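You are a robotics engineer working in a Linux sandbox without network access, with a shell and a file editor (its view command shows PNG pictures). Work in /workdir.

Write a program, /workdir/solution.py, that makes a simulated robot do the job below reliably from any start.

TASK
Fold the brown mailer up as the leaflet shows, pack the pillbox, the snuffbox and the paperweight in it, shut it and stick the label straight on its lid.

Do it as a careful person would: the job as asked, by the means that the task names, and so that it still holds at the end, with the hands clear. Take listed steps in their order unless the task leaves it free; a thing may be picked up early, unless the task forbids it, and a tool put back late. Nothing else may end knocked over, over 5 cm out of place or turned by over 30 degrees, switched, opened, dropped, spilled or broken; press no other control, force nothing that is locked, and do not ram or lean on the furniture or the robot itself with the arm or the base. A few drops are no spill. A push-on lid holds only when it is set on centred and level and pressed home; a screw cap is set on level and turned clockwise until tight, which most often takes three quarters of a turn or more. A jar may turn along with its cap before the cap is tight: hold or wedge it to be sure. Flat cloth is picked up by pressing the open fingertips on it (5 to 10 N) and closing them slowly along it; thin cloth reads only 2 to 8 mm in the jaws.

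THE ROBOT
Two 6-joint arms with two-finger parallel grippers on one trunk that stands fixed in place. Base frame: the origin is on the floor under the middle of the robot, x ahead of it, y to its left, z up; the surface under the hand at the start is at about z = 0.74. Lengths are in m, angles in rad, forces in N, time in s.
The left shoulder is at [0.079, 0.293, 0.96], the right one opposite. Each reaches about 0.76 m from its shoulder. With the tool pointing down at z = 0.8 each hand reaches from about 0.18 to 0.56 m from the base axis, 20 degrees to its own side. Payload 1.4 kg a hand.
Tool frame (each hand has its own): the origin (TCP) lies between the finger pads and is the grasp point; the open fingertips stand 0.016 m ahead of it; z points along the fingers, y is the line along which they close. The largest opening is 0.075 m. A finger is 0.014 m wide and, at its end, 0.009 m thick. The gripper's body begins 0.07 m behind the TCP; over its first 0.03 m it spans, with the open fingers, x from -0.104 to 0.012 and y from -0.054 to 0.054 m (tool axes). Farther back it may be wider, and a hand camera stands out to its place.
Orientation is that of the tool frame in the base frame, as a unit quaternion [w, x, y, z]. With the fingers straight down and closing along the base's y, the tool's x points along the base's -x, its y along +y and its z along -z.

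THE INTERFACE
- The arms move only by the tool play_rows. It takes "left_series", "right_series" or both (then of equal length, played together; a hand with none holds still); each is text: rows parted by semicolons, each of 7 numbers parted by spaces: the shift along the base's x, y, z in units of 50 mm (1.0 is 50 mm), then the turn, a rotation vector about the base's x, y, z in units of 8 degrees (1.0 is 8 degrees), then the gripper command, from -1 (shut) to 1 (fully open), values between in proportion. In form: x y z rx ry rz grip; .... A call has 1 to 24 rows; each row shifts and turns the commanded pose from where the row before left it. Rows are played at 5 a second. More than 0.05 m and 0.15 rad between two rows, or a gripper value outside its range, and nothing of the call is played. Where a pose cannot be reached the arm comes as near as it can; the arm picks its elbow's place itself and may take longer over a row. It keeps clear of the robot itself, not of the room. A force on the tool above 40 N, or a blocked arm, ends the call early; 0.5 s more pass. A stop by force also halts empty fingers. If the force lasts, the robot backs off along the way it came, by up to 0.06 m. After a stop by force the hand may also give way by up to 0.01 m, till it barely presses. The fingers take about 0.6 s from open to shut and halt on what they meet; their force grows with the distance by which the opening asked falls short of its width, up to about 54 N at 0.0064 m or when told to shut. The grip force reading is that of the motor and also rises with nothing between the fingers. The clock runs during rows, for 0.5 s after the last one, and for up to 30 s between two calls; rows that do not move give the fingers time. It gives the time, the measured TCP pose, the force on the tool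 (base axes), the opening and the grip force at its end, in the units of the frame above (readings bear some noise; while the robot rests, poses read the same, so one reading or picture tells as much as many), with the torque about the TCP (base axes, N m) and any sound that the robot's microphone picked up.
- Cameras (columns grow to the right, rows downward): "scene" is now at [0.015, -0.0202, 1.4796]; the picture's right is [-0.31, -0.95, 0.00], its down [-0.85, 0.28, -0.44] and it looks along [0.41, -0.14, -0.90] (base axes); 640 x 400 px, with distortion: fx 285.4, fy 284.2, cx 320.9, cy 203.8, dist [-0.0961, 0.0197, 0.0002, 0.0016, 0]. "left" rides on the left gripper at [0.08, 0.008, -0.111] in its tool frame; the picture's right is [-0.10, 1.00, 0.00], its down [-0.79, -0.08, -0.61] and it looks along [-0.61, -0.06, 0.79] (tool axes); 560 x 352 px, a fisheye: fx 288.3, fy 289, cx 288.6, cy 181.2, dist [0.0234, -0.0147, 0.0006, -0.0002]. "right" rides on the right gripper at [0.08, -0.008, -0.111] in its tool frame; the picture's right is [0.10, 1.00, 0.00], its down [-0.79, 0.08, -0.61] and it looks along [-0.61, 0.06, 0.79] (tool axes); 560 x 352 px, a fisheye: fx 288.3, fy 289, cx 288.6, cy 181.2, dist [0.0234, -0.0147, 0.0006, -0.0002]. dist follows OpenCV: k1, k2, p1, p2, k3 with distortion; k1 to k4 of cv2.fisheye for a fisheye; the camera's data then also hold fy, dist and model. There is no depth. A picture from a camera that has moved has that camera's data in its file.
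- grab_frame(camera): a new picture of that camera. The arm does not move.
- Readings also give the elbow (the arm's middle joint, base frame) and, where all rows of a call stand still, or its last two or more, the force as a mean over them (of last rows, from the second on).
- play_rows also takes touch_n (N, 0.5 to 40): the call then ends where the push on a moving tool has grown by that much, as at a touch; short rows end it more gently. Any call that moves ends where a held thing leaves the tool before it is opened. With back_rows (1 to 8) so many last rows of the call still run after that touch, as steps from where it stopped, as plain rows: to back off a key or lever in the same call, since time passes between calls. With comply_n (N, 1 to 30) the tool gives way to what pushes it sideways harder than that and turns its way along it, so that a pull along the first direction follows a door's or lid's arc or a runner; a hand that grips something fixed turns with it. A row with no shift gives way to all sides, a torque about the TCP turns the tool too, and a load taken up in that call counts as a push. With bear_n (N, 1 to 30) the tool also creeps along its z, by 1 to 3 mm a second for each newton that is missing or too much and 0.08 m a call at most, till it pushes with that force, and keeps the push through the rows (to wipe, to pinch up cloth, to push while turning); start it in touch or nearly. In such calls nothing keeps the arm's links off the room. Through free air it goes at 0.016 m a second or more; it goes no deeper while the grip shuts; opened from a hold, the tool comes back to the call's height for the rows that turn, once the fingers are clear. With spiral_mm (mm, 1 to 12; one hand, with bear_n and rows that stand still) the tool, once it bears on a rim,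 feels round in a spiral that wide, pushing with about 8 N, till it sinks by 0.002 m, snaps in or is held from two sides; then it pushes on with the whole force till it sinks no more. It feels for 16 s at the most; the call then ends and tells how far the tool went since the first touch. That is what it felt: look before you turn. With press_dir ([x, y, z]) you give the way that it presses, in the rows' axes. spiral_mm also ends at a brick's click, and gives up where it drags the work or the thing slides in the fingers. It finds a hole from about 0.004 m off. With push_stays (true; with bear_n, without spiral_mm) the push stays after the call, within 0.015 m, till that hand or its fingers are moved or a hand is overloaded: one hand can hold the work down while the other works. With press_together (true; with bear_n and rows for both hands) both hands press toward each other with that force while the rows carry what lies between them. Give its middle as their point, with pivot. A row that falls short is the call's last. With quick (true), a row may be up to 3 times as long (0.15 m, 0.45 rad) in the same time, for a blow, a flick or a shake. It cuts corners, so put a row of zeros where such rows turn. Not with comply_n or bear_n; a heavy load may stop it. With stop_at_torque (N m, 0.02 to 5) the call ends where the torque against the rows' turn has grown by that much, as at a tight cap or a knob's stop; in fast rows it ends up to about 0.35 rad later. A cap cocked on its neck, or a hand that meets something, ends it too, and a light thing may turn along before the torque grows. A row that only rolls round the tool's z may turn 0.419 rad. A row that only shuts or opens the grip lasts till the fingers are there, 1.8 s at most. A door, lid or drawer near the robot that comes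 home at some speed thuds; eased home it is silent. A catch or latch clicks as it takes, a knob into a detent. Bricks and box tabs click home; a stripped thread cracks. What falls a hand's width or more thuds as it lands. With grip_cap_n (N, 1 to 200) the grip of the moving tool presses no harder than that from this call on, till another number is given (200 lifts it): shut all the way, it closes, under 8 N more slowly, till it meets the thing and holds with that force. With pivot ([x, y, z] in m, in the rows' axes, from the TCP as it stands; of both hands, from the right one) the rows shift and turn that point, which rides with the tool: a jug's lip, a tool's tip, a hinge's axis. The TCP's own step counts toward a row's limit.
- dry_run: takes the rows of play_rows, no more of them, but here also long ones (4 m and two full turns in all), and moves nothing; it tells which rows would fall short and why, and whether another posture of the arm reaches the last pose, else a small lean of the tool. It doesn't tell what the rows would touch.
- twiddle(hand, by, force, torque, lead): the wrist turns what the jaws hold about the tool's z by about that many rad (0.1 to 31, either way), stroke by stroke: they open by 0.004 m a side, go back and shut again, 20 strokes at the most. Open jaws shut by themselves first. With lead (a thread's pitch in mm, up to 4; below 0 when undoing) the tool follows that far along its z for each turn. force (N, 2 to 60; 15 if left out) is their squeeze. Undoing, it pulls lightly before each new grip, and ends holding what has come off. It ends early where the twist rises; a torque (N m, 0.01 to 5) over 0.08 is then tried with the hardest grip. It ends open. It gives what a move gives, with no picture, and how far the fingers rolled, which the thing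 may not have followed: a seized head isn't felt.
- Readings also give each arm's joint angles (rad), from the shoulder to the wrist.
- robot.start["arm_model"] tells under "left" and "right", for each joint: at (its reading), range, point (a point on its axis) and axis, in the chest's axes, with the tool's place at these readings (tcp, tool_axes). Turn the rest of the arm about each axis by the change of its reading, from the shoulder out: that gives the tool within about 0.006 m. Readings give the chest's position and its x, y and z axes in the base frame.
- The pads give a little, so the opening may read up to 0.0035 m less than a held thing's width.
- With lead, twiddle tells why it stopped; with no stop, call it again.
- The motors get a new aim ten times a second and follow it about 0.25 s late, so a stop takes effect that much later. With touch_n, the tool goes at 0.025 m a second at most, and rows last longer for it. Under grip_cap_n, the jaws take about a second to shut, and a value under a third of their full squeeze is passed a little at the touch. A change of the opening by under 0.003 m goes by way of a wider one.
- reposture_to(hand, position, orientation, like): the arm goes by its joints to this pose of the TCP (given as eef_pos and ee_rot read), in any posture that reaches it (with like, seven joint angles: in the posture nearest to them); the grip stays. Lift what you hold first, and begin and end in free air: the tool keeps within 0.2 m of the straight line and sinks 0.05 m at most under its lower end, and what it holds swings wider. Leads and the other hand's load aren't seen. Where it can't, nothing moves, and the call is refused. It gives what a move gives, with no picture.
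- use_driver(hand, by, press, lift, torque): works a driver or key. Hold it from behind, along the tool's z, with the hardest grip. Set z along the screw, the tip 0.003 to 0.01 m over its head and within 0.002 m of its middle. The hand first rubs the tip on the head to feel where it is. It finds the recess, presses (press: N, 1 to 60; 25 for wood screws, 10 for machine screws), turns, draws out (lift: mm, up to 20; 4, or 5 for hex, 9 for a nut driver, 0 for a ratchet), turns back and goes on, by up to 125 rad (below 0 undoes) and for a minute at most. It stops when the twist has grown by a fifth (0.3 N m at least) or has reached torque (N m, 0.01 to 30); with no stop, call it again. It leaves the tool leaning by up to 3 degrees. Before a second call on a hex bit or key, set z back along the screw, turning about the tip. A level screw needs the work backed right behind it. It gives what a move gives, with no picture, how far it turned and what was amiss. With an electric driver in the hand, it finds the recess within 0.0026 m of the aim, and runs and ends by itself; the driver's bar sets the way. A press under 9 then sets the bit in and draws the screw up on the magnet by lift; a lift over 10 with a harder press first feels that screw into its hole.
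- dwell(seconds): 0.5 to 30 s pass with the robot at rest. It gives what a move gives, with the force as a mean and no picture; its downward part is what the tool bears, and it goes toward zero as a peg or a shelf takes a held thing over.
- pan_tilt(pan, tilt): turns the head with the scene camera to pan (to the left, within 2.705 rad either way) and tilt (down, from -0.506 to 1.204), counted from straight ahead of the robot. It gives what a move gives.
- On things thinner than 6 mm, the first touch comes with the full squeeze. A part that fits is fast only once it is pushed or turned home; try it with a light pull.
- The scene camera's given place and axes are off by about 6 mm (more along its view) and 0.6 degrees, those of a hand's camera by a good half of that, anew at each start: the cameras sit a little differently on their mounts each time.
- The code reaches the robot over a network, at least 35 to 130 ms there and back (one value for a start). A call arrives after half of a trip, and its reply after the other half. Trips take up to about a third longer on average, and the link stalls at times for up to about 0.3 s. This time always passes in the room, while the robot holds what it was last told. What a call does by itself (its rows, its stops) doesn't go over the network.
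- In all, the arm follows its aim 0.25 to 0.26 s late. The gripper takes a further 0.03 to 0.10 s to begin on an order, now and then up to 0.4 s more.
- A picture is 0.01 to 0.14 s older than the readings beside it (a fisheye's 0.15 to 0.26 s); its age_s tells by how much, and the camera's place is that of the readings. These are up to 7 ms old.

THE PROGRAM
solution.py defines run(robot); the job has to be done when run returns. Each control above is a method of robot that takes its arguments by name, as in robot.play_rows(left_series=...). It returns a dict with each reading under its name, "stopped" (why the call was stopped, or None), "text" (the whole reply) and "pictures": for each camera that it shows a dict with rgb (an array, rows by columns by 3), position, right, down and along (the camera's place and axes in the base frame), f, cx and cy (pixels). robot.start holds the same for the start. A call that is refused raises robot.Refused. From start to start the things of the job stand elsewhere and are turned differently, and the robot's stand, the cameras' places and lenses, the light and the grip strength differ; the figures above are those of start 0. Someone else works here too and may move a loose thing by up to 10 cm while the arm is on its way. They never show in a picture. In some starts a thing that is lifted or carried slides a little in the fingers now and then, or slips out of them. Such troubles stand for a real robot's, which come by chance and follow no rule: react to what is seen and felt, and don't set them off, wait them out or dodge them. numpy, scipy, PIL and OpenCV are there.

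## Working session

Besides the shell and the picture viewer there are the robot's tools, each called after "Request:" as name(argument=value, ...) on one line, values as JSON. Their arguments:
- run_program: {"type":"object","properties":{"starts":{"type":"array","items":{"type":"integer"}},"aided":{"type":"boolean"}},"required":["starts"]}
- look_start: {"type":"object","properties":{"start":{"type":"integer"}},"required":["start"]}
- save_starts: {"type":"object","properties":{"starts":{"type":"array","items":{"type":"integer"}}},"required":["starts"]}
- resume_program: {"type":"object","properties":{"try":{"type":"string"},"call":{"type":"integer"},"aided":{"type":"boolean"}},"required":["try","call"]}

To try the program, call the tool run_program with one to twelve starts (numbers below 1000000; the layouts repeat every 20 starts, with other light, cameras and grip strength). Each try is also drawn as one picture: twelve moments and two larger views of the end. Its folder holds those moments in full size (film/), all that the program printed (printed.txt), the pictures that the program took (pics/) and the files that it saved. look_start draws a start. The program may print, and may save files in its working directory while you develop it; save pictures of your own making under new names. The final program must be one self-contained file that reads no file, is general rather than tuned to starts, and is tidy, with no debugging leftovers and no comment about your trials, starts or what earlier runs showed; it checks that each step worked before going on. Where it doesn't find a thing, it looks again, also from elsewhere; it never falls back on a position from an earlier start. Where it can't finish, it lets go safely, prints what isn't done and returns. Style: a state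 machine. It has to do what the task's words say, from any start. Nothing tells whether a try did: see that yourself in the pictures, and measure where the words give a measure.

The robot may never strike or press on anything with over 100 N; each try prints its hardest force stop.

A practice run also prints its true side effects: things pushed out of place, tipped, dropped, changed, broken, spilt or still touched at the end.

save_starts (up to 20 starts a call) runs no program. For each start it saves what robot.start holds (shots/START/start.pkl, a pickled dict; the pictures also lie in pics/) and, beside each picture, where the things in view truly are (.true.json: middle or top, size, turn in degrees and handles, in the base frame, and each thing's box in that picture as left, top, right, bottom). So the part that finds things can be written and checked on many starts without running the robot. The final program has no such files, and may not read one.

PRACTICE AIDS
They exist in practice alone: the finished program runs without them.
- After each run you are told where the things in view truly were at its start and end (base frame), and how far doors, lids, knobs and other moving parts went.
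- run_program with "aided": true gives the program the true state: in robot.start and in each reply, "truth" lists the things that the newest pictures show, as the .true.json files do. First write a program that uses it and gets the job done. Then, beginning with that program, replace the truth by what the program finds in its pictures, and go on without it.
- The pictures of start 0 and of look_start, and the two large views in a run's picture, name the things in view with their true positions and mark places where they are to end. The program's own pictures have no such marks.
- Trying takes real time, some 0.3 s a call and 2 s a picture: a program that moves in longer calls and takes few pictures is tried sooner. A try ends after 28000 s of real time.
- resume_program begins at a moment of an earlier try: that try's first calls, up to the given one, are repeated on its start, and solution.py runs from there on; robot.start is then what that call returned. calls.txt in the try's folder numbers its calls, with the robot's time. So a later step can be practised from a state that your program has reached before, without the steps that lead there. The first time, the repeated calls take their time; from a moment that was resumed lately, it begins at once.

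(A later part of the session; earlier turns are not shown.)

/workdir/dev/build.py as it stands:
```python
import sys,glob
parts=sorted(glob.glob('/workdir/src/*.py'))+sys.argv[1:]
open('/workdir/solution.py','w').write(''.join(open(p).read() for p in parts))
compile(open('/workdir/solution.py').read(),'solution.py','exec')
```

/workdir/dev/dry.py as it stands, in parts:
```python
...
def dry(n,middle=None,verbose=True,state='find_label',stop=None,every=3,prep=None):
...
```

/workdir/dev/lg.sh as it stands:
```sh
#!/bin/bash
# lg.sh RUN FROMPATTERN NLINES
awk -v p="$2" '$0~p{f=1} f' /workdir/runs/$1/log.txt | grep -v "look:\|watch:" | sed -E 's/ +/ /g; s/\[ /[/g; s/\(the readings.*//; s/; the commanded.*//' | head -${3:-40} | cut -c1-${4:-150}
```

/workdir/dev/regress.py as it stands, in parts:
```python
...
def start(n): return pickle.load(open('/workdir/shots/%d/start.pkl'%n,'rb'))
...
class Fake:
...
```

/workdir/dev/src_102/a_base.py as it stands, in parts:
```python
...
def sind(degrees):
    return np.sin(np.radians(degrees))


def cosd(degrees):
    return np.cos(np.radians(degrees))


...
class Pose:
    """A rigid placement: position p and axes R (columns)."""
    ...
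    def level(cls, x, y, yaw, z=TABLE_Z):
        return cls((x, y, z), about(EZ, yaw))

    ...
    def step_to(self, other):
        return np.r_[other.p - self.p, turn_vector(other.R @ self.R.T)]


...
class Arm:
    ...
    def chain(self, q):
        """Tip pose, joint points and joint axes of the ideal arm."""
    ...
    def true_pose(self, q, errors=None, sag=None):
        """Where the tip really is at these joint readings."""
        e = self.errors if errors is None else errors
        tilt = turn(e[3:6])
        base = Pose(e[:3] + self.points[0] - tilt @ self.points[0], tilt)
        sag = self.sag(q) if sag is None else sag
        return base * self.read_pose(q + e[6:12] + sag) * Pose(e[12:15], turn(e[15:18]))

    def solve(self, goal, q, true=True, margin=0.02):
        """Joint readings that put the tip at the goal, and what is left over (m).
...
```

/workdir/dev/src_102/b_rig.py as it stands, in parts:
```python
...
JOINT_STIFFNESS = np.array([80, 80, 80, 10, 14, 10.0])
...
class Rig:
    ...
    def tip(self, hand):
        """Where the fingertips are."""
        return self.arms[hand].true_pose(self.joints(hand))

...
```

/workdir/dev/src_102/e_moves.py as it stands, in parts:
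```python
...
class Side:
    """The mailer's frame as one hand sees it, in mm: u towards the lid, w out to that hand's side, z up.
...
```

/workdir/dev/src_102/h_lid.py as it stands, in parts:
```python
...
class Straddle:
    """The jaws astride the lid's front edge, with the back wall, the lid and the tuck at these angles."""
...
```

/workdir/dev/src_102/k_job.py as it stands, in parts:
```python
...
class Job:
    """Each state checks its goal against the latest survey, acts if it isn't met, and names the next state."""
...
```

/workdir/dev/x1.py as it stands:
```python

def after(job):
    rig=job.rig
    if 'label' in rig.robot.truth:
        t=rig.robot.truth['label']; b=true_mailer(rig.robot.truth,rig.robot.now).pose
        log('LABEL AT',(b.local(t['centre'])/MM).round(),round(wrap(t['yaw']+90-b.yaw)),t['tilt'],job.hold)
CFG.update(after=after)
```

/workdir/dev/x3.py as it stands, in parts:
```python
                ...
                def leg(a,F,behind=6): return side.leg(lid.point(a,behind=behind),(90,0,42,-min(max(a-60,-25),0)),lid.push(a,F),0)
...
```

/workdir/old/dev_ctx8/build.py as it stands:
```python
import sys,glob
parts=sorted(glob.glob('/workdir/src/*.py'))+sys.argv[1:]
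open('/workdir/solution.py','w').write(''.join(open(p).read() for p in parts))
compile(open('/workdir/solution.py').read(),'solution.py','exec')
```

```bash
cd /workdir; diff dev/src_097/h_lid.py src/h_lid.py; diff dev/src_097/k_job.py src/k_job.py; diff dev/src_097/j_zeyes.py src/j_zeyes.py; diff dev/src_097/c_fit.py src/c_fit.py; ls runs/097_start1012 | head
```

```text
6,8c6,8
< STOPS = {'front': (-1, 48, (90, -22, 37)), 'back': (1, 20, (50, 18, 42))}
< SQUARE_BACK, NEARLY_SHUT = 91, 22
< TUCK_WEDGED, GRIP_DEPTH = 113, 24
---
> STOPS = {'front': (-1, 48, (90, -22, 37)), 'back': (1, 30, (25, 10, 42))}
> SQUARE_BACK, FAR_LEAN, NEARLY_SHUT = 91, 15, 22
> TUCK_BENT, TUCK_WEDGED, GRIP_DEPTH = 35, 113, 24
57,70c57,73
< def fold_tuck(rig, side, back):
<     """Pinch the tuck down to its hinge and bend it forwards."""
<     hinge = Flap((WALL_U, 35, CARD / 2), EX, TUCK_U - WALL_U).point(back)
<     tuck, first = Flap(hinge, EZ, 8, -EX), back - 90
< 
<     def leg(angle, gap, radius=8, give=0.0):
<         push = np.array([2.5, 0, -6]) * (gap == 0) * np.clip(angle / 15, 0, 1) * give
<         return side.leg(tuck.point(angle, radius), (90, 0, 22, -angle), push, gap)
< 
<     start = leg(first + 8, 44, 66)
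<     rig.approach(side.hand, start.pose.shifted(side.vector((-20, 40, 10)) * MM), start.gap, [start, leg(first + 8, 44)])
<     rig.move(side.hand, [leg(first + 4, 0)], 0.02)
<     rig.grip(side.hand, 0)
<     rig.move(side.hand, [leg(angle, 0, give=1) for angle in (20, 40, 60, 80)], spin=30)
---
> def fold_tuck(rig, mailer):
>     """Pinch the tuck down to its hinge, set the lid upright by it if it leans, and bend the tuck forwards."""
>     side, lean = mailer.side('right'), mailer['back'] + mailer['lid'] - 90
>     lid = Flap(Flap((WALL_U, 35, CARD / 2), EX, LID_U - WALL_U).point(mailer['back']), EZ, LID_LENGTH, -EX)
> 
>     def leg(angle, gap, radius=8, give=0.0, lean=min(lean, 0)):
>         point = Flap(lid.point(lean), EZ, radius, -EX).point(angle)
>         return side.leg(point, (90, 0, 22, -angle), np.array([2.5, 0, -6]) * give, gap)
> 
>     if lean > FAR_LEAN:
>         hold_down(rig, mailer.side('left'), (-25, 97, LID_HEIGHT + 3), (0, -20, 32), 12, above=(0, 35, 50))
>     start, over = (leg(lean + 8, 44, radius, lean=lean) for radius in (66, 8))
>     rig.approach('right', start.pose.shifted(side.vector((-10, 40, 20)) * MM), start.gap, [start, over])
>     rig.move('right', [leg(lean + 4, 0, lean=lean)], 0.02)
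>     rig.grip('right', 0)
>     raising = [leg(angle + 4, 0, lean=angle) for angle in np.arange(0, lean, 10)[::-1]]
>     rig.move('right', raising + [leg(angle, 0, give=1) for angle in (20, 40, 60, 80)], spin=30)
72,74c75,79
<     rig.move(side.hand, [leg(60, 0, give=0.4), leg(45, 0)], spin=30)
<     rig.grip(side.hand, 0.03)
<     rig.move(side.hand, [leg(45, 30, 70)])
---
>     rig.move('right', [leg(60, 0, give=0.4), leg(45, 0)], spin=30)
>     rig.grip('right', 0.03)
>     rig.move('right', [leg(45, 30, 70)])
>     if lean > FAR_LEAN:
>         unblock_box(rig, mailer.side('left'))
184c189,190
<     stand_stop(rig, mailer.side('left'), 'back' if mailer['lid'] > 25 else 'front')
---
>     with suppress(OutOfReach):
>         stand_stop(rig, mailer.side('left'), 'back' if mailer['lid'] > 25 else 'front')
165c165
<         self.survey({'back': 26, 'lid': 0, 'right wing': 0})
---
>         self.survey({'back': 26, 'lid': 0, 'left wing': 0, 'right wing': 0})
233c233
<         hold_floor(rig, self.mailer.side(OTHER[hand]))
---
>         hold_floor(rig, self.mailer, OTHER[hand])
238c238
<             nudge_walls(rig, side, self.mailer['back'])
---
>             nudge_walls(rig, self.mailer, hand)
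304c304
<         if self.mailer['tuck'] > 32:
---
>         if self.mailer['tuck'] > TUCK_BENT:
306,308c306,308
<         self.attempt('fold the tuck', 3)
<         fold_tuck(self.rig, self.mailer.side('right'), self.mailer['back'] + self.mailer['lid'] * 0.65)
<         self.survey({'tuck': 50, 'lid': self.mailer['lid']})
---
>         self.attempt('fold the tuck', 5)
>         fold_tuck(self.rig, self.mailer)
>         self.survey({'back': 85, 'lid': min(self.mailer['lid'], 12), 'tuck': 46})
325a326,327
>         elif self.mailer['tuck'] <= TUCK_BENT:
>             return self.fold_tuck
73,74c73,74
<         fit = max(fits, key=lambda fit: fit.support().sum())
<         return fit.mailer.pose if fit.support().sum() > WELL_SEEN else None
---
>         fit = max(fits, key=Fit.total)
>         return fit.mailer.pose if fit.total() > WELL_SEEN else None
9a10
> AJAR = [(lid, tuck) for lid in range(28, 61, 8) for tuck in (0, 60)]
113a115,117
>     def total(self):
>         return self.support().sum()
> 
206c210
<     fits, best = [Fit(views, start, guess.angles) for start in starts], (None, -np.inf)
---
>     fits, settled = [Fit(views, start, guess.angles) for start in starts], []
209c213
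<     for fit in sorted(fits, key=lambda fit: -fit.support().sum()) + [Fit(views, guess, guess.angles)]:
---
>     for fit in sorted(fits, key=Fit.total, reverse=True) + [Fit(views, guess, guess.angles)]:
211,212c215,216
<         best = max(best, (fit.mailer, fit.support().sum()), key=lambda found: found[1])
<         if best[1] > WELL_SEEN:
---
>         settled.append(fit)
>         if fit.total() > WELL_SEEN:
214c218,225
<     return best
---
>     best = max(settled, key=Fit.total)
>     if 'tuck' in expected and is_shut(best.mailer, NEARLY_SHUT):
>         # The rim of an open box looks much like the edges of a shut lid.
>         ajar = [Fit(views, best.mailer.folded({'lid': lid, 'tuck': tuck})) for lid, tuck in AJAR]
>         for fit in ajar:
>             fit.refine((8, 5, 3, 2), give)
>         best = max([best, *ajar], key=Fit.total)
>     return best.mailer, best.total()
calls.txt
film
film.png
pics
printed.txt
solution.py
```

```bash
cd /workdir; cat dev/dry.py; cat /tmp/d3.py; sed -n 95,260p src/a_base.py
```

```text
# whole job offline on a layout: python3 dev/dry.py N [middle] ; prints tight margins
import sys
exec(open('/workdir/dev/fake.py').read())
CFG['snap']=False
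def dry(n,middle=None,verbose=True,state='find_label',stop=None,every=3,prep=None):
    T=things(n); f=Fake(); f.start=start(n); job=Job(f); rig=f.rig=job.rig; JOB[0]=job; rig.look=lambda *a,**k:None
    m=T['brown mailer']; W=dict(m=Mailer(Pose.level(*m['centre'][:2],m['yaw']+90)),spots={k:Pose.level(*T[k]['centre'][:2],T[k]['yaw']) for k in THINGS},
        label=Pose.level(*T['label']['centre'][:2],T['label']['yaw']+90,LABEL_Z),held=None)
    job.mailer=W['m']; job.label=W['label']; G=globals(); saved={k:G[k] for k in('slide_box','drag_blank','drag_box','carry','pick')}
    for k in('slide_box','drag_blank','drag_box'):
        def w(rig,box,goal,*a,k=k): saved[k](rig,box,goal,*a); W['m']=Mailer(goal,W['m'].angles)
        G[k]=w
    def pick_(rig,spot,grasp):
        W['held']=min(W['spots'],key=lambda k:np.linalg.norm(W['spots'][k].p-spot)); W['g']=grasp; G['holds']=lambda *a:True
        if verbose: print('  pick',W['held'],spot*1000,grasp)
        return saved['pick'](rig,spot,grasp)
    def carry_(rig,grasp,way):
        r=saved['carry'](rig,grasp,way); p=(way[-1]*Pose((0,0,-0.006))).p; s=W['spots'][W['held']]
        W['spots'][W['held']]=Pose.level(*p[:2],s.yaw+np.degrees(np.arctan2(-way[-1].R[0,1],way[-1].R[1,1]))-W['g'].yaw); return r
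    G['pick'],G['carry']=pick_,carry_
    class E(Eyes):
        def survey(s,mailer,expected,fixed): W['m']=W['m'].folded(expected); s.watch(mailer.pose); return W['m']
        def label_on_lid(s,box): return Pose()
        def glance(s,m,*a): s.rig.fly({'left':watch_pose(m.pose,'left')},OPENING); return m.pose
    class V: pass
    G['find_thing']=lambda v,n,*a:(W['spots'][n],1); G['find_label']=lambda *a:(W['label'],1); G['fit_label']=lambda v,l:(l,1)
    sw=rig.swing
    def swing(h,goal,gap=None,after=None):
        r=sw(h,goal,gap,after); d=rig.turn_joints(h,goal,0,after or rig.row[h])
        if len(r)!=len(d) and verbose: print('    detour',W['state'],sys._getframe(1).f_code.co_name,h,len(d),len(r))
        return r
    rig.swing=swing
    job.eyes=E(rig); orig=rig.play; out=[]; seen=set(); low={h:[] for h in HANDS}; feeder=W['label']*Pose((0.0453,0,-0.0375))
    def play(rows,*a,**k):
        N=max(len(r) for r in rows.values()); R={h:(rows[h]+[rows[h][-1]]*N)[:N] if h in rows else [rig.row[h]]*N for h in HANDS}; M={}
        fr=sys._getframe(1)
        while fr.f_code.co_name in('move','grip','stroke','play','approach'): fr=fr.f_back
        name=fr.f_code.co_name; tag='%s/%s:%d'%(W['state'],name,fr.f_lineno-fr.f_code.co_firstlineno)
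        def note(k,v,w=''):
            if k not in M or v<M[k][0]: M[k]=(v,w)
        sc=Scene(W['m'].pose,W['m'].angles)
        for i in sorted(set(list(range(0,N,every))+[N-1])):
            C={}
            for h in HANDS:
                r=R[h][i]; tip,P,A=rig.arms[h].chain(r.joints); d=np.c_[np.cross(A,tip.p-P),A]@r.push/JOINT_STIFFNESS; C[h]=r.joints+d/max(1,np.abs(d).max()/MOST_LEAD)
            for h in rows:
                r=R[h][i]; lim=rig.arms[h].limits; mm=np.minimum(C[h]-lim[:,0],lim[:,1]-C[h]); note(h[0]+'.lim',np.degrees(mm.min())*2+12*(mm.argmin()==5),'j%d'%(mm.argmin()+1)); note(h[0]+'.block',*blockm(h,C[h],r.gap))
                pose=rig.arms[h].true_pose(r.joints); pcs=hand_pieces(pose,r.gap); P=np.vstack([T_.apply(p.pts) for _,T_,p in pcs]); L=links(h,r.joints)
                low[h].append((tag,P[P[:,2]<0.83],W['m'].pose))
                note(h[0]+'.table',min(T_.apply(p.v)[:,2].min() for n_,T_,p in pcs if n_ not in('tip','finger'))*1000-740)
                if name!='take_label': note(h[0]+'.feeder',min((np.abs(feeder.local(P))-(.06,.059,.0375)).max(axis=1).min(),((np.abs(feeder.local(L[:,:3]))-(.06,.059,.0375)).max(axis=1)-L[:,3]).min())*1000)
                for k_,s in W['spots'].items():
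                    if name not in('pick','carry') or k_!=W['held']:
                        if W['state'] not in('turn_box','place_box') and not inside(s.p,W['m'].pose): note(h[0]+'.'+k_,np.maximum(np.linalg.norm((P-s.p)[:,:2],axis=1)-.022,P[:,2]-.763).min()*1000)
                if name in SWINGS or (name,fr.f_lineno-fr.f_code.co_firstlineno) in SWINGS: note(h[0]+'.card',*clear(h,pose,r.gap,sc,(),r.joints)[0]['card'])
            l,r=R['left'][i],R['right'][i]
            if np.linalg.norm(rig.arms['left'].read_pose(l.joints).p-rig.arms['right'].read_pose(r.joints).p)<0.33:
                for nm,a_,b_ in (('cmd',C['left'],C['right']),('real',l.joints,r.joints)):
                    c=clear('left',ARMS['left'].read_pose(a_),l.gap,EMPTY,(),a_,('right',ARMS['right'].read_pose(b_),r.gap,b_))[0]['other']; note(nm,c[0]+15,c[1])
        t={k:v for k,v in M.items() if v[0]<(7 if 'card' in k else 12) and not (k[1:]=='.card' and (name in('block_box','unblock_box') or v[0]>=0 and (W['state']=='fold_sides' or name=='carry')))}
        if tag in seen: t={}
        seen.add(tag) if t and name not in('pick','carry','look_closely') else 0
        if t: out.append((tag,t)); verbose and print('%-38s'%tag,fmt(t))
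        return orig(rows,*a,**k)
    rig.play=play; W['state']='park'; park(rig)
    if prep: prep(job,W)
    try:
        while state and state!=stop:
            W['state']=state; nxt=getattr(job,state)(); state=nxt and nxt.__name__
            if middle is not None: job.middle=middle
    except Failure as e: print('FAILURE',state,e)
    G.update(saved); print('layout',n,'middle %.3f'%job.middle,job.hold,job.to_do)
    return out,low,job
SWINGS={'watch','widen_slot','park','hold_down','find_things','look_closely','look_at_label','find_label','leave_floor','block_box','unblock_box','carry','pack','stick_label'}
if __name__=='__main__' and len(sys.argv)>1 and sys.argv[0].endswith('dry.py'):
    out,low,job=dry(int(sys.argv[1]),float(sys.argv[2]) if len(sys.argv)>2 else None)
    pickle.dump(low,open('/tmp/low%s.pkl'%sys.argv[1],'wb'))
import sys
src=open('/workdir/dev/dry.py').read().split("if __name__")[0]
exec(src)
for lid,y in ((20,0),(37,0.0),(50,0.04)):
    def prep(job,W):
        A={'front':88,'back':91,'lid':lid,'tuck':-5,'left wing':87,'right wing':87}|{f'{h} {n}':a for h in HANDS for n,a in LOCKED_SIDE.items()}
        W['m']=job.mailer=Mailer(Pose.level(0.395,y,0),A); job.rig.feeder=W['label']*Pose((0.0453,0,-0.0375)); job.rig.card=Shape(job.mailer).points(); job.eyes.watch(job.mailer.pose)
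    print('lid',lid); dry(0,state='fold_tuck',stop='shut_lid',prep=prep,every=1)
    def nudged(self, step):
        """Shifted by step[:3] and turned by step[3:], both in the outer axes."""
        return Pose(self.p + step[:3], turn(step[3:6]) @ self.R)

    def shifted(self, shift):
        return Pose(self.p + shift, self.R)

    def step_to(self, other):
        return np.r_[other.p - self.p, turn_vector(other.R @ self.R.T)]


DOWN = np.diag([-1.0, 1.0, -1.0])


def attitude(yaw=0.0, lean=0.0, towards=0.0):
    """Tool axes: fingers down, turned by yaw, then the hand leaned over towards a bearing."""
    return about((-sind(towards), cosd(towards), 0), lean) @ about(EZ, yaw) @ DOWN


# -------------------------------------------------------------------- arms

JOINTS = [0, 1, 3, 4, 5, 6]
TIP = Pose((0, 0, 0.016))
OPENING = 0.075
LEAST_ELBOW = 0.38
LINK_MASS = np.array([1.3, 1.0, 0.5, 0.4, 0.7])
JOINT_FLEX = np.array([0, 0.0005, 0, 0.009, 0.004, 0])
JOINT_PLAY = np.array([0, 0, 0, 0.0011, 0.002, 0.0008])
# An arm's errors: shift and turn of its base, the offset of each joint, shift and turn of its hand.
ERROR_SPREAD = np.r_[[0.015] * 3, [0.015] * 3, 0.02, 0.015, 0.015, 0.07, 0.035, 0.035, [0.001] * 3, [0.005] * 3]


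def lattice(xs, ys, zs):
    """All points with these coordinates (mm), in m."""
    return np.array(np.meshgrid(xs, ys, zs)).reshape(3, -1).T * MM


HAND_HULL = np.vstack([lattice(np.linspace(-104, 12, 5), (-54, 0, 54), (-86, -116)),
                       lattice((62, 98), (-22, 22), (-108, -146)),
                       lattice((-77, -44, -11), (-33, 0, 33), (-145, -170, -210))])
FINGER_HULL = np.vstack([lattice((-6, 6), (0, 7), 0), lattice((-22, -8, 7), (0, 8), -21),
                         lattice((-42, -17, 9), (0, 16), -45), lattice((-72, -30, 11), (0, 28), -80)])
HAND_BOXES = np.array([[(-104, 0, -145), (12, 54, -86)], [(12, 0, -146), (98, 22, -108)],
                       [(-77, 0, -260), (-11, 33, -145)]]) * MM
FINGER_BOXES = np.array([[(-12, 0, -15), (7, 7, 0)], [(-30, 0, -35), (8, 12, -15)],
                         [(-50, 0, -58), (9, 19, -35)], [(-74, 0, -86), (11, 28, -58)]]) * MM
TRUNK_X, TRUNK_Z = 0.165, 0.855


def finger_hull(gap):
    one = FINGER_HULL + gap / 2 * EY
    return np.vstack([one, one * (1, -1, 1)])


def hand_distances(poses, gap, points):
    """For each tip pose, how near the hand comes to any of the points."""
    low, high = np.concatenate([HAND_BOXES, FINGER_BOXES + gap / 2 * EY]).transpose(1, 0, 2)[:, :, None]
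    spots = [pose.local(points) for pose in poses]
    spots = [np.c_[spot[:, 0], np.abs(spot[:, 1]), spot[:, 2]] for spot in spots]
    return np.array([np.linalg.norm(np.maximum(low - spot, spot - high).clip(0), axis=2).min() for spot in spots])


class Arm:
    """One arm's kinematics, as read and as it really is. All poses are those of the fingertips."""

    def __init__(self, hand, start):
        model, chest = start['arm_model'][hand], np.array(start['chest position'])
        self.hand = hand
        self.home = np.array(model['at'])[JOINTS]
        self.limits = np.array(model['range'])[JOINTS]
        self.points = np.array(model['point'])[JOINTS] + chest
        self.axes = unit(np.array(model['axis'])[JOINTS])
        axes = Rotation.from_matrix(np.array(model['tool_axes']).T).as_matrix()
        self.home_tip = Pose(np.array(model['tcp']) + chest, axes) * TIP
        self.given_mount = self.home_tip.inverse() * picture_pose(start['pictures'][hand])
        self.forget()

    def forget(self):
        self.mount = self.given_mount
        self.errors = np.zeros(len(ERROR_SPREAD))
        self.sightings = []

    def chain(self, q):
        """Tip pose, joint points and joint axes of the ideal arm."""
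        R, t = np.eye(3), np.zeros(3)
        points, axes = np.empty((6, 3)), np.empty((6, 3))
        for j in range(6):
            points[j], axes[j] = R @ self.points[j] + t, R @ self.axes[j]
            R = R @ turn(self.axes[j] * (q[j] - self.home[j]))
            t = points[j] - R @ self.points[j]
        return Pose(t, R) * self.home_tip, points, axes

    def read_pose(self, q):
        return self.chain(q)[0]

    def sag(self, q):
        """How far the joints give under the arm's own weight."""
        tip, points, axes = self.chain(q)
        centres = np.vstack([(points[1:-1] + points[2:]) / 2, tip.apply((-0.04, 0, -0.126))])
        torque = np.zeros(6)
        for j in range(1, 6):
            lever = LINK_MASS[j - 1:] @ (centres[j - 1:] - points[j])
            torque[j] = 9.81 * (axes[j, 1] * lever[0] - axes[j, 0] * lever[1])
        return JOINT_FLEX * torque + JOINT_PLAY * np.tanh(torque / 0.05)

    def true_pose(self, q, errors=None, sag=None):
        """Where the tip really is at these joint readings."""
        e = self.errors if errors is None else errors
        tilt = turn(e[3:6])
        base = Pose(e[:3] + self.points[0] - tilt @ self.points[0], tilt)
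        sag = self.sag(q) if sag is None else sag
        return base * self.read_pose(q + e[6:12] + sag) * Pose(e[12:15], turn(e[15:18]))

    def solve(self, goal, q, true=True, margin=0.02):
        """Joint readings that put the tip at the goal, and what is left over (m).

        At a joint's limit, the tip's place goes before its attitude.
        """
        q, low, high = np.array(q, float), self.limits[:, 0] + margin, self.limits[:, 1] - margin
        if true:
            low[2] = LEAST_ELBOW
        for _ in range(40):
            tip, points, axes = self.chain(q)
            miss = (self.true_pose(q) if true else tip).step_to(goal)
            J, free = np.vstack([np.cross(axes, tip.p - points).T, axes.T]), np.ones(6, bool)
            while True:
                weight = np.repeat([1, 0.15 if free.all() else 0.025], 3)
                A = weight[:, None] * J * free
                step = np.linalg.solve(A.T @ A + 1e-5 * np.eye(6), A.T @ (weight * miss))
                halted = free & ((q <= low) & (step < 0) | (q >= high) & (step > 0))
                if not halted.any():
                    break
                free &= ~halted
            if np.abs(step).max() < 5e-5:
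                break
            q = np.clip(q + step * min(1.0, 0.4 / np.abs(step).max()), low, high)
        return q, float(np.linalg.norm(miss * np.repeat([1, 0.012], 3)))

    def room(self, pose):
        """How far (m) the hand is, at this pose, from the joints' limits, the robot's trunk and the table."""
        q, miss = self.solve(pose, self.home)
        hull = self.read_pose(q).apply(HAND_HULL)
        joints = min(np.min(q - self.limits[:, 0]), np.min(self.limits[:, 1] - q), q[2] - LEAST_ELBOW)
        return min(0.12 * joints - 10 * miss, np.maximum(hull[:, 0] - TRUNK_X, hull[:, 2] - TRUNK_Z).min(),
                   pose.apply(HAND_HULL)[:, 2].min() - TABLE_Z - 0.004)

    def calibrate(self):
        """Fit the arm's errors to all camera poses that were measured so far. Tells how far each is missed."""
        sags = [self.sag(q) for q, _, _ in self.sightings]

        def residuals(errors):
            parts = [errors / ERROR_SPREAD]
            for (q, camera, weight), sag in zip(self.sightings, sags):
                parts.append(weight @ camera.step_to(self.true_pose(q, errors, sag) * self.mount))
            return np.concatenate(parts)

        fit = least_squares(residuals, self.errors, x_scale=ERROR_SPREAD, max_nfev=8)
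        self.errors = fit.x
        return np.sqrt(np.mean(fit.fun[len(ERROR_SPREAD):].reshape(-1, 6) ** 2, axis=1))


# ----------------------------------------------------------------- cameras

def picture_pose(picture):
    axes = np.array([picture['right'], picture['down'], picture['along']]).T
    return Pose(picture['position'], Rotation.from_matrix(axes).as_matrix())
```

```bash
cd /workdir; python3 dev/build.py dev/harness.py dev/x1.py >/dev/null; cat > /tmp/d4.py <<'EOF'
import sys
src=open('/workdir/dev/dry.py').read().split("if __name__")[0]
exec(src)
f=Fake(); f.start=start(0); job=Job(f); rig=f.rig=job.rig
np.set_printoptions(precision=2,suppress=True,linewidth=200)
arm=rig.arms['right']; print(np.degrees(arm.limits).T)
for hand in ('right',):
  arm=rig.arms[hand]
  for x,y in ((.392,-0.03),(.392,0),(.392,0.04),(.402,0.04),(.38,0.04),(.392,0.06)):
    side=Side(Pose.level(x,y,0),hand); print('--',x,y)
    start_=np.array([84,0,46]); goal=np.array([91,6,113.]); slope=18
    L=[]
    for share,ahead,clear,force,sl in ((0,38,7,0,0),(0.3,40,6,3.4,6),(0.65,39,4,5.6,18),(1,31,2,7.5,18)):
        L.append(Straddle(side,*(start_+share*(goal-start_))).leg(24,ahead,clear,(force*sind(sl),-force*cosd(sl))))
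    for a,p in ((22,(-1.6,-7.5)),(46,(-1.2,-5)),(69,(0,-5))):
        L.append(Straddle(side,91,a,127).leg(24,40,0,p))
    q=arm.home
    for l in L:
        q,miss=arm.solve(l.pose,q); tip,P,A=arm.chain(q); J=np.c_[np.cross(A,tip.p-P),A]; d=J@l.push/JOINT_STIFFNESS
        C=(J.T/JOINT_STIFFNESS)@J
        print(np.degrees(q).round(),'miss %.4f'%miss,'lead',np.degrees(d).round(1),'turn err',np.degrees(arm.true_pose(q).step_to(l.pose)[3:]).round(1),'C mm/N',(np.diag(C)[:3]*1000).round(1),(C[1,2]*1000).round(1))
EOF
python3 /tmp/d4.py
```

```text
[[-148.  -88.    2.  -88.    2. -118.]
 [ 173.  118.  175.   88.  178.  118.]]
-- 0.392 -0.03
[ 22.  44.  58.  67.  48. -60.] miss 0.0000 lead [0. 0. 0. 0. 0. 0.] turn err [0. 0. 0.] C mm/N [6.8 4.4 4.2] 1.5
[ 23.  38.  70.  60.  48. -59.] miss 0.0000 lead [-0.1  1.   0.5 -0.5  1.5 -0.6] turn err [-0. -0.  0.] C mm/N [6.9 4.2 4. ] 1.6
[ 24.  34.  81.  53.  48. -58.] miss 0.0000 lead [-0.3  1.5  0.6 -1.9  2.8 -1.1] turn err [-0. -0.  0.] C mm/N [7.  4.1 3.9] 1.7
[ 24.  34.  85.  49.  48. -57.] miss 0.0000 lead [-0.4  1.9  0.9 -2.3  3.7 -1.3] turn err [ 0. -0.  0.] C mm/N [7.1 4.1 3.8] 1.8
[ 32.  12. 127.  -0.  65. -57.] miss 0.0000 lead [0.3 2.3 2.2 8.  0.2 1.1] turn err [ 0. -0. -0.] C mm/N [6.4 4.5 6. ] 3.1
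[ 41.  14. 152. -45.  81. -62.] miss 0.0000 lead [ 0.2  1.5  1.4  6.9 -0.7  1.1] turn err [ 0.  0. -0.] C mm/N [4.3 4.6 7.9] 3.5
[ 45.  25. 157. -64.  86. -63.] miss 0.0000 lead [ 0.   1.4  1.   6.3 -0.3  1. ] turn err [-0.  0.  0.] C mm/N [3.9 4.7 7.7] 3.4
-- 0.392 0
[ 25.  47.  53.  66.  49. -56.] miss 0.0000 lead [0. 0. 0. 0. 0. 0.] turn err [-0.  0.  0.] C mm/N [6.8 4.5 4.5] 1.6
[ 26.  41.  67.  58.  49. -54.] miss 0.0000 lead [-0.1  1.   0.6 -0.3  1.6 -0.6] turn err [-0.  0.  0.] C mm/N [6.9 4.4 4.3] 1.7
[ 27.  37.  77.  51.  49. -53.] miss 0.0000 lead [-0.4  1.5  0.7 -1.6  2.9 -1.1] turn err [-0. -0.  0.] C mm/N [7.  4.3 4.2] 1.9
[ 28.  36.  82.  47.  49. -53.] miss 0.0000 lead [-0.5  2.   0.9 -1.8  3.7 -1.3] turn err [ 0. -0.  0.] C mm/N [7.1 4.3 4.1] 1.9
[ 36.  15. 123.  -1.  68. -53.] miss 0.0000 lead [ 0.3  2.4  2.3  8.1 -0.   1.1] turn err [ 0.  0. -0.] C mm/N [6.3 4.8 6.4] 3.4
[ 46.  17. 147. -44.  85. -60.] miss 0.0000 lead [ 0.3  1.6  1.4  6.8 -0.8  1.1] turn err [ 0.  0. -0.] C mm/N [4.2 4.9 8.1] 3.7
[ 50.  27. 152. -61.  90. -61.] miss 0.0000 lead [ 0.   1.4  1.   6.2 -0.4  1. ] turn err [0. 0. 0.] C mm/N [3.8 4.9 7.9] 3.7
-- 0.392 0.04
[ 29.  52.  44.  67.  50. -51.] miss 0.0000 lead [0. 0. 0. 0. 0. 0.] turn err [-0.  0.  0.] C mm/N [6.8 4.7 4.9] 1.8
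[ 31.  45.  60.  58.  50. -49.] miss 0.0000 lead [-0.1  1.1  0.6 -0.   1.6 -0.6] turn err [-0.  0.  0.] C mm/N [6.9 4.6 4.8] 1.9
[ 32.  41.  71.  49.  50. -48.] miss 0.0000 lead [-0.4  1.6  0.8 -1.1  2.9 -1.1] turn err [-0. -0.  0.] C mm/N [7.  4.5 4.7] 2.1
[ 32.  40.  76.  45.  50. -47.] miss 0.0000 lead [-0.6  2.2  1.1 -1.1  3.8 -1.3] turn err [ 0. -0.  0.] C mm/N [7.1 4.5 4.6] 2.2
[ 41.  20. 117.  -1.  71. -49.] miss 0.0000 lead [ 0.4  2.5  2.3  8.2 -0.3  1.1] turn err [ 0.  0. -0.] C mm/N [6.2 5.1 6.8] 3.7
[ 51.  22. 140. -41.  89. -57.] miss 0.0000 lead [ 0.3  1.6  1.4  6.6 -1.   1.1] turn err [ 0.  0. -0.] C mm/N [4.2 5.1 8.4] 4.0
[ 55.  30. 144. -56.  94. -58.] miss 0.0000 lead [ 0.   1.5  1.1  6.1 -0.5  1. ] turn err [0. 0. 0.] C mm/N [3.8 5.2 8.1] 3.9
-- 0.402 0.04
[ 29.  57.  36.  71.  49. -51.] miss 0.0000 lead [0. 0. 0. 0. 0. 0.] turn err [-0.  0.  0.] C mm/N [6.8 4.7 5. ] 1.7
[ 30.  48.  54.  60.  50. -50.] miss 0.0000 lead [-0.1  1.1  0.6 -0.   1.6 -0.6] turn err [-0.  0.  0.] C mm/N [6.9 4.6 4.9] 1.9
[ 31.  43.  67.  52.  50. -48.] miss 0.0000 lead [-0.4  1.7  0.8 -1.2  2.9 -1.1] turn err [-0. -0.  0.] C mm/N [7.  4.5 4.7] 2.0
[ 32.  42.  72.  47.  50. -48.] miss 0.0000 lead [-0.6  2.2  1.1 -1.2  3.8 -1.3] turn err [-0. -0.  0.] C mm/N [7.1 4.5 4.7] 2.1
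[ 40.  21. 115.   0.  70. -50.] miss 0.0000 lead [ 0.4  2.6  2.3  8.2 -0.2  1.1] turn err [ 0. -0. -0.] C mm/N [6.2 5.1 6.9] 3.7
[ 50.  23. 138. -40.  88. -58.] miss 0.0000 lead [ 0.3  1.7  1.4  6.7 -0.9  1.1] turn err [ 0.  0. -0.] C mm/N [4.3 5.1 8.5] 4.0
[ 53.  30. 143. -55.  93. -59.] miss 0.0000 lead [ 0.   1.6  1.1  6.1 -0.5  1. ] turn err [0. 0. 0.] C mm/N [3.9 5.2 8.3] 3.9
-- 0.38 0.04
[ 30.  48.  52.  63.  50. -50.] miss 0.0000 lead [0. 0. 0. 0. 0. 0.] turn err [-0.  0.  0.] C mm/N [6.9 4.6 4.9] 1.8
[ 31.  42.  65.  55.  50. -48.] miss 0.0000 lead [-0.1  1.1  0.6  0.   1.6 -0.6] turn err [-0.  0.  0.] C mm/N [6.9 4.5 4.7] 2.0
[ 33.  38.  76.  47.  51. -47.] miss 0.0000 lead [-0.4  1.6  0.8 -1.   2.9 -1.1] turn err [-0. -0.  0.] C mm/N [7.  4.4 4.6] 2.1
[ 33.  37.  80.  43.  51. -46.] miss 0.0000 lead [-0.6  2.2  1.  -1.   3.8 -1.3] turn err [ 0. -0.  0.] C mm/N [7.1 4.5 4.5] 2.2
[ 43.  18. 120.  -2.  72. -48.] miss 0.0000 lead [ 0.4  2.5  2.3  8.2 -0.3  1.1] turn err [ 0.  0. -0.] C mm/N [6.1 5.1 6.8] 3.8
[ 53.  21. 141. -41.  91. -56.] miss 0.0000 lead [ 0.3  1.6  1.4  6.6 -1.   1.1] turn err [ 0.  0. -0.] C mm/N [4.1 5.1 8.2] 4.1
[ 57.  29. 146. -57.  96. -57.] miss 0.0000 lead [ 0.   1.5  1.1  6.1 -0.5  1. ] turn err [0. 0. 0.] C mm/N [3.7 5.2 7.9] 4.0
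-- 0.392 0.06
[ 31.  56.  37.  68.  50. -48.] miss 0.0000 lead [0. 0. 0. 0. 0. 0.] turn err [-0.  0.  0.] C mm/N [6.9 4.7 5.2] 1.8
[ 33.  47.  55.  58.  51. -47.] miss 0.0000 lead [-0.1  1.1  0.6  0.1  1.6 -0.6] turn err [-0.  0.  0.] C mm/N [7.  4.6 5. ] 2.0
[ 34.  43.  67.  49.  51. -45.] miss 0.0000 lead [-0.4  1.7  0.8 -0.9  2.9 -1.1] turn err [-0. -0.  0.] C mm/N [7.  4.6 4.9] 2.2
[ 34.  42.  72.  45.  51. -45.] miss 0.0000 lead [-0.6  2.3  1.1 -0.8  3.8 -1.3] turn err [ 0. -0.  0.] C mm/N [7.1 4.6 4.8] 2.3
[ 44.  22. 114.  -0.  73. -48.] miss 0.0000 lead [ 0.4  2.6  2.3  8.2 -0.4  1.1] turn err [ 0.  0. -0.] C mm/N [6.2 5.2 7.1] 3.9
[ 53.  24. 136. -39.  91. -56.] miss 0.0000 lead [ 0.3  1.7  1.4  6.6 -1.   1.1] turn err [ 0.  0. -0.] C mm/N [4.3 5.2 8.5] 4.1
[ 57.  31. 140. -54.  96. -57.] miss 0.0000 lead [ 0.   1.6  1.1  6.  -0.5  1. ] turn err [0. 0. 0.] C mm/N [3.9 5.2 8.3] 4.0
```

```bash
cd /workdir; sed -n '434,437p' runs/102_start172/calls.txt | cut -c1-1500; echo; dev/lg.sh 102_start149 "== fold_tuck" 16 170 | sed -E 's/[LR][FB]?[eoti]=-?[0-9]+ //g'; ls runs/102_start172 runs/102_start172/film | head -70
```

```text
434 867.2 s play_rows
435 869.6 s play_rows
436 871.8 s play_rows
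437 874.2 s play_rows

== fold_tuck from call 455 t=906 real=1381: F=90 B=87 lid=1 tuck=44 Lw=84 Rw=85 | (392.1 42.2 2.7)
 469 hold_down:7 l[-62 50 2] d[3 -2 1] g0 | F=90 B=87 lid=1 tuck=44 Lw=84 Rw=85 | (392.2 42.3 2.7)
 470 wedge_tuck:13 r[63 6 194] d[-1 -1 1] g62 | F=90 B=87 lid=1 tuck=44 Lw=84 Rw=85 | (392.1 42.3 2.6)
 471 wedge_tuck:14 r[41 7 128] d[-16 -2 8] g25 | F=90 B=88 lid=5 tuck=142 Lw=84 Rw=85 | (392.4 42.2 2.7)
 FELT [-2 141 30 37]
 FELT [-2 141 30 37]
 FELT [-2 141 30 37]
 FELT [-2 141 30 37]
 FELT [-2 141 30 37]
 472 lower_lid:17 r[11 8 117] d[-3 -3 3] g35 | F=90 B=91 lid=18 tuck=133 Lw=84 Rw=85 | (391.1 41.9 2.4)
 FELT [20 130 33 42]
 FELT [20 130 33 42]
 473 lower_lid:17 r[-13 9 94] d[-1 -4 2] g36 | F=90 B=91 lid=43 tuck=132 Lw=87 Rw=88 | (390.0 41.6 1.8)
 FELT [45 127 33 41]
 474 close_lid:13 l[-90 94 63] d[2 1 -1] g0 | F=90 B=91 lid=43 tuck=132 Lw=87 Rw=88 | (389.9 41.6 1.9)
 475 fly:3 l[-72 161 219] d[2 -1 1] g74 | F=90 B=91 lid=43 tuck=132 Lw=88 Rw=88 | (390.0 41.6 1.8)
runs/102_start172:
calls.txt
film
film.png
log.txt
pics
printed.txt
snap_0105_survey.pkl
snap_0113_survey.pkl
snap_0128_survey.pkl
snap_0140_survey.pkl
snap_0148_survey.pkl
snap_0166_survey.pkl
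snap_0179_survey.pkl
snap_0196_survey.pkl
snap_0213_survey.pkl
snap_0227_survey.pkl
snap_0239_survey.pkl
snap_0251_survey.pkl
snap_0272_survey.pkl
snap_0284_survey.pkl
snap_0296_survey.pkl
snap_0320_survey.pkl
snap_0338_survey.pkl
snap_0356_survey.pkl
snap_0378_survey.pkl
snap_0390_survey.pkl
snap_0404_survey.pkl
snap_0418_survey.pkl
snap_0431_survey.pkl
snap_0441_glance.pkl
snap_0447_glance.pkl
snap_0455_survey.pkl
snap_0463_survey.pkl
snap_0472_glance.pkl
snap_0477_glance.pkl
snap_0485_survey.pkl
snap_0495_survey.pkl
snap_0503_survey.pkl
snap_0537_survey.pkl
snap_0545_survey.pkl
solution.py

runs/102_start172/film:
00_0s.png
01_78s.png
02_142s.png
03_317s.png
04_443s.png
05_562s.png
06_668s.png
07_826s.png
08_883s.png
09_942s.png
10_1012s.png
11_1105s.png
```

```bash
cd /workdir; f() { sed -E 's/[LR][FB]?[eotiw]=-?[0-9]+ //g' | awk '$0!=p{print} {p=$0}'; }; dev/lg.sh 102_start214 "GLANCE" 130 150 | f | grep -v "fly:3\|leave_lid" | head -90
```

```text
 GLANCE (396.5 38.4 0.1) -> (394.2 41.9 -1.7) true (387.9 30.1 -2.1)
 FELT [39 137 35 48]
 438 lower_lid:17 r[-19 5 78] d[-10 -5 -10] g35 | F=89 B=91 lid=54 tuck=45 | (386.9 36.1 -3.3)
 FELT [57 133 33 45]
 439 lower_lid:17 r[-21 5 76] d[-8 -4 -8] g36 | F=89 B=91 lid=55 tuck=44 | (386.9 36.1 -3.3)
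 FELT [60 131 33 44]
 440 lower_lid:17 r[-24 5 72] d[-5 -5 -5] g37 | F=89 B=91 lid=56 tuck=42 | (386.9 36.1 -3.3)
 FELT [63 127 32 43]
 [call 441] stopped in row 1 (right hand): the arm was blocked
 443 lower_lid:17 STOP r[-11 4 92] d[-2 0 -2] g34 | F=89 B=91 lid=48 tuck=48 | (387.9 38.2 -3.9)
 FELT [44 139 29 48]
 444 close_lid:20 r[-12 3 92] d[-1 0 -2] g74 | F=89 B=91 lid=44 tuck=50 | (387.9 38.2 -3.9)
 SEEN q316 2.0s F=88 B=106 tuck=46 (394.4 47.5 -3.4) err(7 11 0.2) lid 0/21 tuck 46/38
== shut_lid from call 427 t=879 real=1351: F=89 B=91 lid=22 tuck=38 | (387
 451 hold_down:7 l[-65 48 1] d[5 0 2] g0 | F=89 B=91 lid=22 tuck=38 | (387.2 37.0 -3.6)
 452 wedge_tuck:13 r[6 6 179] d[0 -1 0] g61 | F=89 B=91 lid=22 tuck=38 | (387.1 36.9 -3.7)
 MOVED brown mailer 44 mm [0.431, 0.035, 0.741] -86.0 0 call 453
 MOVED pillbox 50 mm [0.442, -0.024, 0.754] -17.0 0 call 453
 MOVED snuffbox 42 mm [0.417, 0.035, 0.754] 96.0 0 call 453
 MOVED paperweight 34 mm [0.43, 0.096, 0.754] -166.0 0 call 453
 453 wedge_tuck:14 r[19 14 115] d[-12 -9 12] g34 | F=89 B=91 lid=53 tuck=52 | (430.9 35.0 4.4)
 FELT [13 136 39 45]
 454 lower_lid:17 r[-4 17 99] d[11 -12 17] g34 | F=89 B=91 lid=61 tuck=49 | (430.8 34.9 4.2)
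 FELT [39 131 40 37]
 455 close_lid:13 l[-88 95 62] d[0 0 0] g0 | F=89 B=91 lid=61 tuck=49 | (430.8 35.0 4.2)
 FELT [40 131 40 36]
 FELT [30 140 47 47]
 FELT [47 115 32 28]
 FELT [18 146 51 57]
 FELT [53 90 22 24]
 GLANCE (394.4 47.5 -3.4) -> (435.5 46.3 3.1) true (430.8 35.0 4.3)
 FELT [60 49 7 29]
 460 lower_lid:17 r[5 15 51] d[10 -8 16] g34 | F=91 B=91 lid=85 tuck=62 | (446.9 40.8 8.1)
 FELT [84 97 23 26]
 FELT [84 99 24 26]
 FELT [83 122 36 30]
 FELT [85 72 12 27]
 FELT [82 138 47 38]
 FELT [85 51 0 33]
 GLANCE (435.5 46.3 3.1) -> (451.0 50.5 7.5) true (447.0 40.9 8.0)
 FELT [85 63 7 29]
 465 close_lid:17 r[8 15 63] d[1 -7 -5] g47 | F=91 B=91 lid=87 tuck=37 | (451.0 42.8 8.9)
 SEEN q346 3.4s F=89 B=91 lid=56 tuck=31 (461.1 53.6 10.3) err(7 10 0.0) 
== shut_lid from call 450 t=922 real=1436: F=91 B=91 lid=55 tuck=37 | (454
 473 slide_box:14 l[1 116 102] d[-1 -1 1] g0 r[-1 116 100] d[1 -1 3] g0 | F=91 B=91 lid=55 tuck=37 | (454.2 43.9 10.2)
 MOVED brown mailer 70 mm [0.385, 0.028, 0.741] -88.0 0 call 474
 MOVED pillbox 78 mm [0.39, -0.032, 0.754] -20.0 0 call 474
 MOVED snuffbox 70 mm [0.369, 0.028, 0.754] 93.0 0 call 474
 MOVED paperweight 61 mm [0.384, 0.09, 0.754] -168.0 0 call 474
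 475 slide_box:15 l[-50 117 92] d[1 -1 1] g0 r[-91 121 92] d[-1 -1 1] g0 | F=91 B=91 lid=54 tuck=37 | (385.0 28.2 2.4)
 SEEN q343 0.5s F=88 B=91 lid=55 tuck=32 (391.1 38.2 2.6) err(6 10 0.2) 
== shut_lid from call 472 t=941 real=1472: F=91 B=91 lid=54 tuck=37 | (385
 481 hold_down:7 l[-29 99 56] d[4 -2 3] g0 | F=91 B=91 lid=54 tuck=37 | (385.0 28.2 2.4)
 483 fold_tuck:12 r[-38 35 116] d[-1 0 0] g43 | F=91 B=91 lid=52 tuck=46 | (385.3 28.2 2.6)
 484 fold_tuck:13 r[-35 34 125] d[-4 1 -8] g2 | F=91 B=91 lid=57 tuck=11 | (385.1 28.2 2.5)
 485 fold_tuck:14 r[-35 34 125] d[-4 1 -8] g2 | F=91 B=91 lid=57 tuck=11 | (385.1 28.2 2.5)
 487 fold_tuck:16 r[42 34 156] d[1 1 2] g2 | F=91 B=91 lid=7 tuck=81 | (385.0 28.2 2.4)
 489 fold_tuck:18 r[47 35 167] d[-2 0 -6] g2 | F=91 B=91 lid=7 tuck=47 | (385.0 28.2 2.4)
 490 fold_tuck:19 r[43 36 163] d[2 -1 -1] g30 | F=91 B=91 lid=17 tuck=43 | (385.0 28.2 2.4)
 491 fold_tuck:20 r[0 37 202] d[1 -2 3] g30 | F=91 B=91 lid=20 tuck=37 | (385.0 28.0 2.4)
 492 unblock_box:1 l[-25 158 109] d[0 -1 0] g0 | F=91 B=91 lid=20 tuck=37 | (385.0 28.0 2.4)
 SEEN q343 2.0s F=91 B=82 lid=22 tuck=35 (391.4 37.9 2.5) err(6 10 0.1) 
== fold_tuck from call 480 t=977 real=1552: F=91 B=91 lid=20 tuck=37 | (38
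 498 hold_down:7 l[-67 50 1] d[7 -2 3] g0 | F=91 B=83 lid=20 tuck=37 | (385.0 28.0 2.4)
 499 wedge_tuck:13 r[38 3 188] d[-1 2 0] g63 | F=91 B=83 lid=20 tuck=37 | (385.0 27.8 2.4)
 MOVED brown mailer 36 mm [0.421, 0.03, 0.741] -77.0 0 call 500
 MOVED pillbox 45 mm [0.435, -0.028, 0.754] -9.0 0 call 500
 MOVED snuffbox 35 mm [0.403, 0.027, 0.754] 104.0 0 call 500
 MOVED paperweight 24 mm [0.408, 0.092, 0.754] -158.0 0 call 500
 500 wedge_tuck:14 r[22 15 115] d[-13 -10 13] g35 | F=91 B=83 lid=61 tuck=52 | (421.4 29.9 13.0)
 FELT [11 137 40 47]
 501 lower_lid:17 r[-9 17 95] d[16 -12 22] g35 | F=91 B=83 lid=64 tuck=47 | (421.4 29.9 13.0)
 FELT [46 128 40 33]
 502 close_lid:13 l[-88 95 61] d[0 -1 1] g0 | F=91 B=83 lid=64 tuck=47 | (421.3 30.0 13.1)
 FELT [46 127 40 32]
 FELT [37 138 48 43]
 FELT [53 108 31 25]
 FELT [25 145 54 55]
 FELT [58 79 21 22]
 GLANCE (391.4 37.9 2.5) -> (421.4 39.0 8.9) true (421.4 29.9 13.1)
 FELT [61 60 15 24]
 507 lower_lid:17 r[-6 16 52] d[10 -8 15] g34 | F=92 B=91 lid=86 tuck=56 | (433.0 37.8 18.4)
 FELT [84 97 23 26]
 FELT [84 97 23 26]
 FELT [83 121 35 30]
 FELT [84 71 11 28]
 FELT [81 137 47 38]
 FELT [85 51 -1 34]
 GLANCE (421.4 39.0 8.9) -> (438.9 48.0 18.4) true (433.0 37.8 18.4)
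 FELT [85 55 2 32]
```

```bash
cd /workdir; f() { sed -E 's/[LR][FB]?[eotiw]=-?[0-9]+ //g' | awk '$0!=p{print} {p=$0}'; }; dev/lg.sh 102_start189 "GLANCE" 150 150 | f | grep -v "fly:3\|leave_lid\|FELT" | head -80
```

```text
 GLANCE (395.9 41.4 3.2) -> (389.2 40.1 1.4) true (381.7 37.9 1.4)
 449 lower_lid:17 r[-26 9 75] d[-7 -4 -7] g35 | F=89 B=91 lid=52 tuck=137 | (372.7 39.3 0.2)
 450 lower_lid:17 r[-28 10 72] d[-6 -5 -5] g36 | F=89 B=91 lid=54 tuck=136 | (372.7 39.3 0.2)
 451 lower_lid:17 r[-32 11 64] d[-1 -6 3] g35 | F=89 B=91 lid=62 tuck=138 | (372.7 39.3 0.2)
 GLANCE (389.2 40.1 1.4) -> (380.0 41.6 -0.1) true (372.5 39.3 0.3)
 456 close_lid:17 r[-55 8 58] d[-10 -7 0] g47 | F=85 B=91 lid=91 tuck=89 | (367.0 38.3 -0.6)
 SEEN q325 4.6s F=85 B=92 lid=75 tuck=90 (375.3 39.4 -0.7) err(7 1 -0.4) tuck 90/98
 GAPE 13
== shut_lid from call 435 t=881 real=1346: F=85 B=91 lid=75 tuck=98 | (368
 464 press_lid:4 r[-55 10 58] d[5 -5 0] g49 | F=85 B=91 lid=91 tuck=88 | (368.3 38.6 -0.3)
 465 press_lid:5 r[-43 6 45] d[7 -1 3] g27 | F=90 B=91 lid=92 tuck=88 | (368.6 39.0 -0.3)
 467 press_lid:7 r[-45 8 45] d[-3 -3 3] g48 | F=90 B=91 lid=92 tuck=88 | (369.3 39.2 -0.3)
 SEEN q340 3.3s F=88 B=91 lid=87 tuck=86 (376.4 40.3 -0.6) err(7 1 -0.3) lid 86/91
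 GAPE 0
== shut_lid from call 463 t=915 real=1398: F=90 B=91 lid=92 tuck=88 | (369
 474 slide_box:14 l[-2 118 103] d[2 -3 0] g0 r[1 116 104] d[-1 -1 -1] g0 | F=90 B=91 lid=92 tuck=88 | (369.4 39.2 -0.3)
 476 slide_box:15 l[-25 66 91] d[3 -2 2] g0 r[99 145 91] d[1 -1 2] g0 | F=90 B=91 lid=92 tuck=88 | (411.7 -4.0 30.5)
 SEEN q350 0.6s F=88 B=91 lid=91 tuck=85 (418.9 -3.0 30.0) err(7 1 -0.5) 
 GAPE 0
== turn_box from call 473 t=934 real=1431: F=90 B=91 lid=92 tuck=88 | (411
 482 take_label:3 l[25 229 219] d[0 -3 1] g74 | F=90 B=91 lid=92 tuck=88 | (411.7 -4.0 30.5)
 483 look_at_label:3 r[-126 201 121] d[0 -2 -1] g74 | F=90 B=91 lid=92 tuck=88 | (411.7 -4.0 30.5)
 MOVED brown mailer 60 mm [0.412, -0.004, 0.741] -60.0 0 call 485
 LABEL label (409.0 -240.3 -33.4) err [6. -0.] 0
 488 take_label:3 r[-140 181 75] d[2 -1 2] g26 | F=90 B=91 lid=92 tuck=88 | (411.8 -4.0 30.5)
 489 take_label:4 r[-140 178 85] d[0 -4 -5] g0 | F=90 B=91 lid=92 tuck=88 | (411.8 -4.0 30.5)
 490 take_label:5 r[-140 178 85] d[0 -4 -5] g0 | F=90 B=91 lid=92 tuck=88 | (411.8 -4.0 30.5)
 491 take_label:6 r[-134 191 165] d[1 -2 0] g0 | F=90 B=91 lid=92 tuck=88 | (411.8 -4.0 30.5)
 492 take_label:11 r[-29 24 126] d[1 2 1] g0 | F=90 B=91 lid=92 tuck=88 | (411.8 -4.0 30.5)
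== take_label from call 481 t=958 real=1467: F=90 B=91 lid=92 tuck=88 | (4
 SLIP (1.0 0.6 1.2) Hold(roll=90, slant=0, pitch=55)
 495 lay_label:7 r[-26 26 65] d[1 0 1] g0 | F=90 B=91 lid=92 tuck=88 | (411.9 -4.0 30.4)
 496 hold_down:7 l[27 -24 62] d[4 -2 -4] g0 | F=89 B=91 lid=90 tuck=89 | (411.7 -4.1 30.6)
 497 lay_label:10 l[15 -24 61] d[-3 -2 -2] g0 | F=89 B=91 lid=91 tuck=88 | (411.6 -4.3 30.8)
 498 lay_label:11 r[-27 26 66] d[3 0 3] g7 | F=89 B=91 lid=91 tuck=88 | (411.3 -4.4 30.8)
 499 lay_label:12 r[-27 26 66] d[3 0 3] g7 | F=89 B=91 lid=91 tuck=88 | (411.4 -4.4 30.8)
 500 lay_label:13 r[-49 26 68] d[0 0 1] g7 | F=89 B=91 lid=91 tuck=88 | (411.4 -4.4 30.8)
 501 lay_label:14 r[-60 27 108] d[-1 -1 0] g7 | F=89 B=91 lid=91 tuck=88 | (411.4 -4.6 30.8)
 502 lay_label:15 l[12 -22 93] d[-1 -4 6] g0 | F=89 B=91 lid=91 tuck=89 | (411.4 -4.6 30.8)
 503 stick_label:6 r[-353 254 230] d[0 0 0] g7 | F=89 B=91 lid=91 tuck=89 | (411.4 -4.6 30.8)
 508 press_label:7 l[-30 -23 122] d[1 -3 5] g29 | F=89 B=91 lid=87 tuck=93 | (411.0 -4.7 30.5)
 SEEN q337 0.7s F=87 B=91 lid=88 tuck=85 (417.3 -2.8 30.1) err(6 2 -0.4) tuck 84/92
 GAPE 1
== stick_label from call 492 t=1007 real=1571: F=89 B=91 lid=87 tuck=93 | 
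 ONLID (-1.7 -0.1 -0.5)
== check_parcel from call 513 t=1011 real=1575: F=89 B=91 lid=87 tuck=93 |
LABEL AT [-0. -25. 60.] -1 2 Hold(roll=90, slant=0, pitch=55)
spent {'play_rows': (364, 1058), 'pan_tilt': (3, 4), 'grab_frame': (122, 248), 'dwell': (18, 156), 'reposture_to': (6, 11), 'dry_run': (1, 3)}
repeats {'clear the table': 3, 'slide the mailer into place': 2, 'roll in the right wall': 4, 'rolls': 2, 'roll in the left wall': 3, 'shut the lid': 
```

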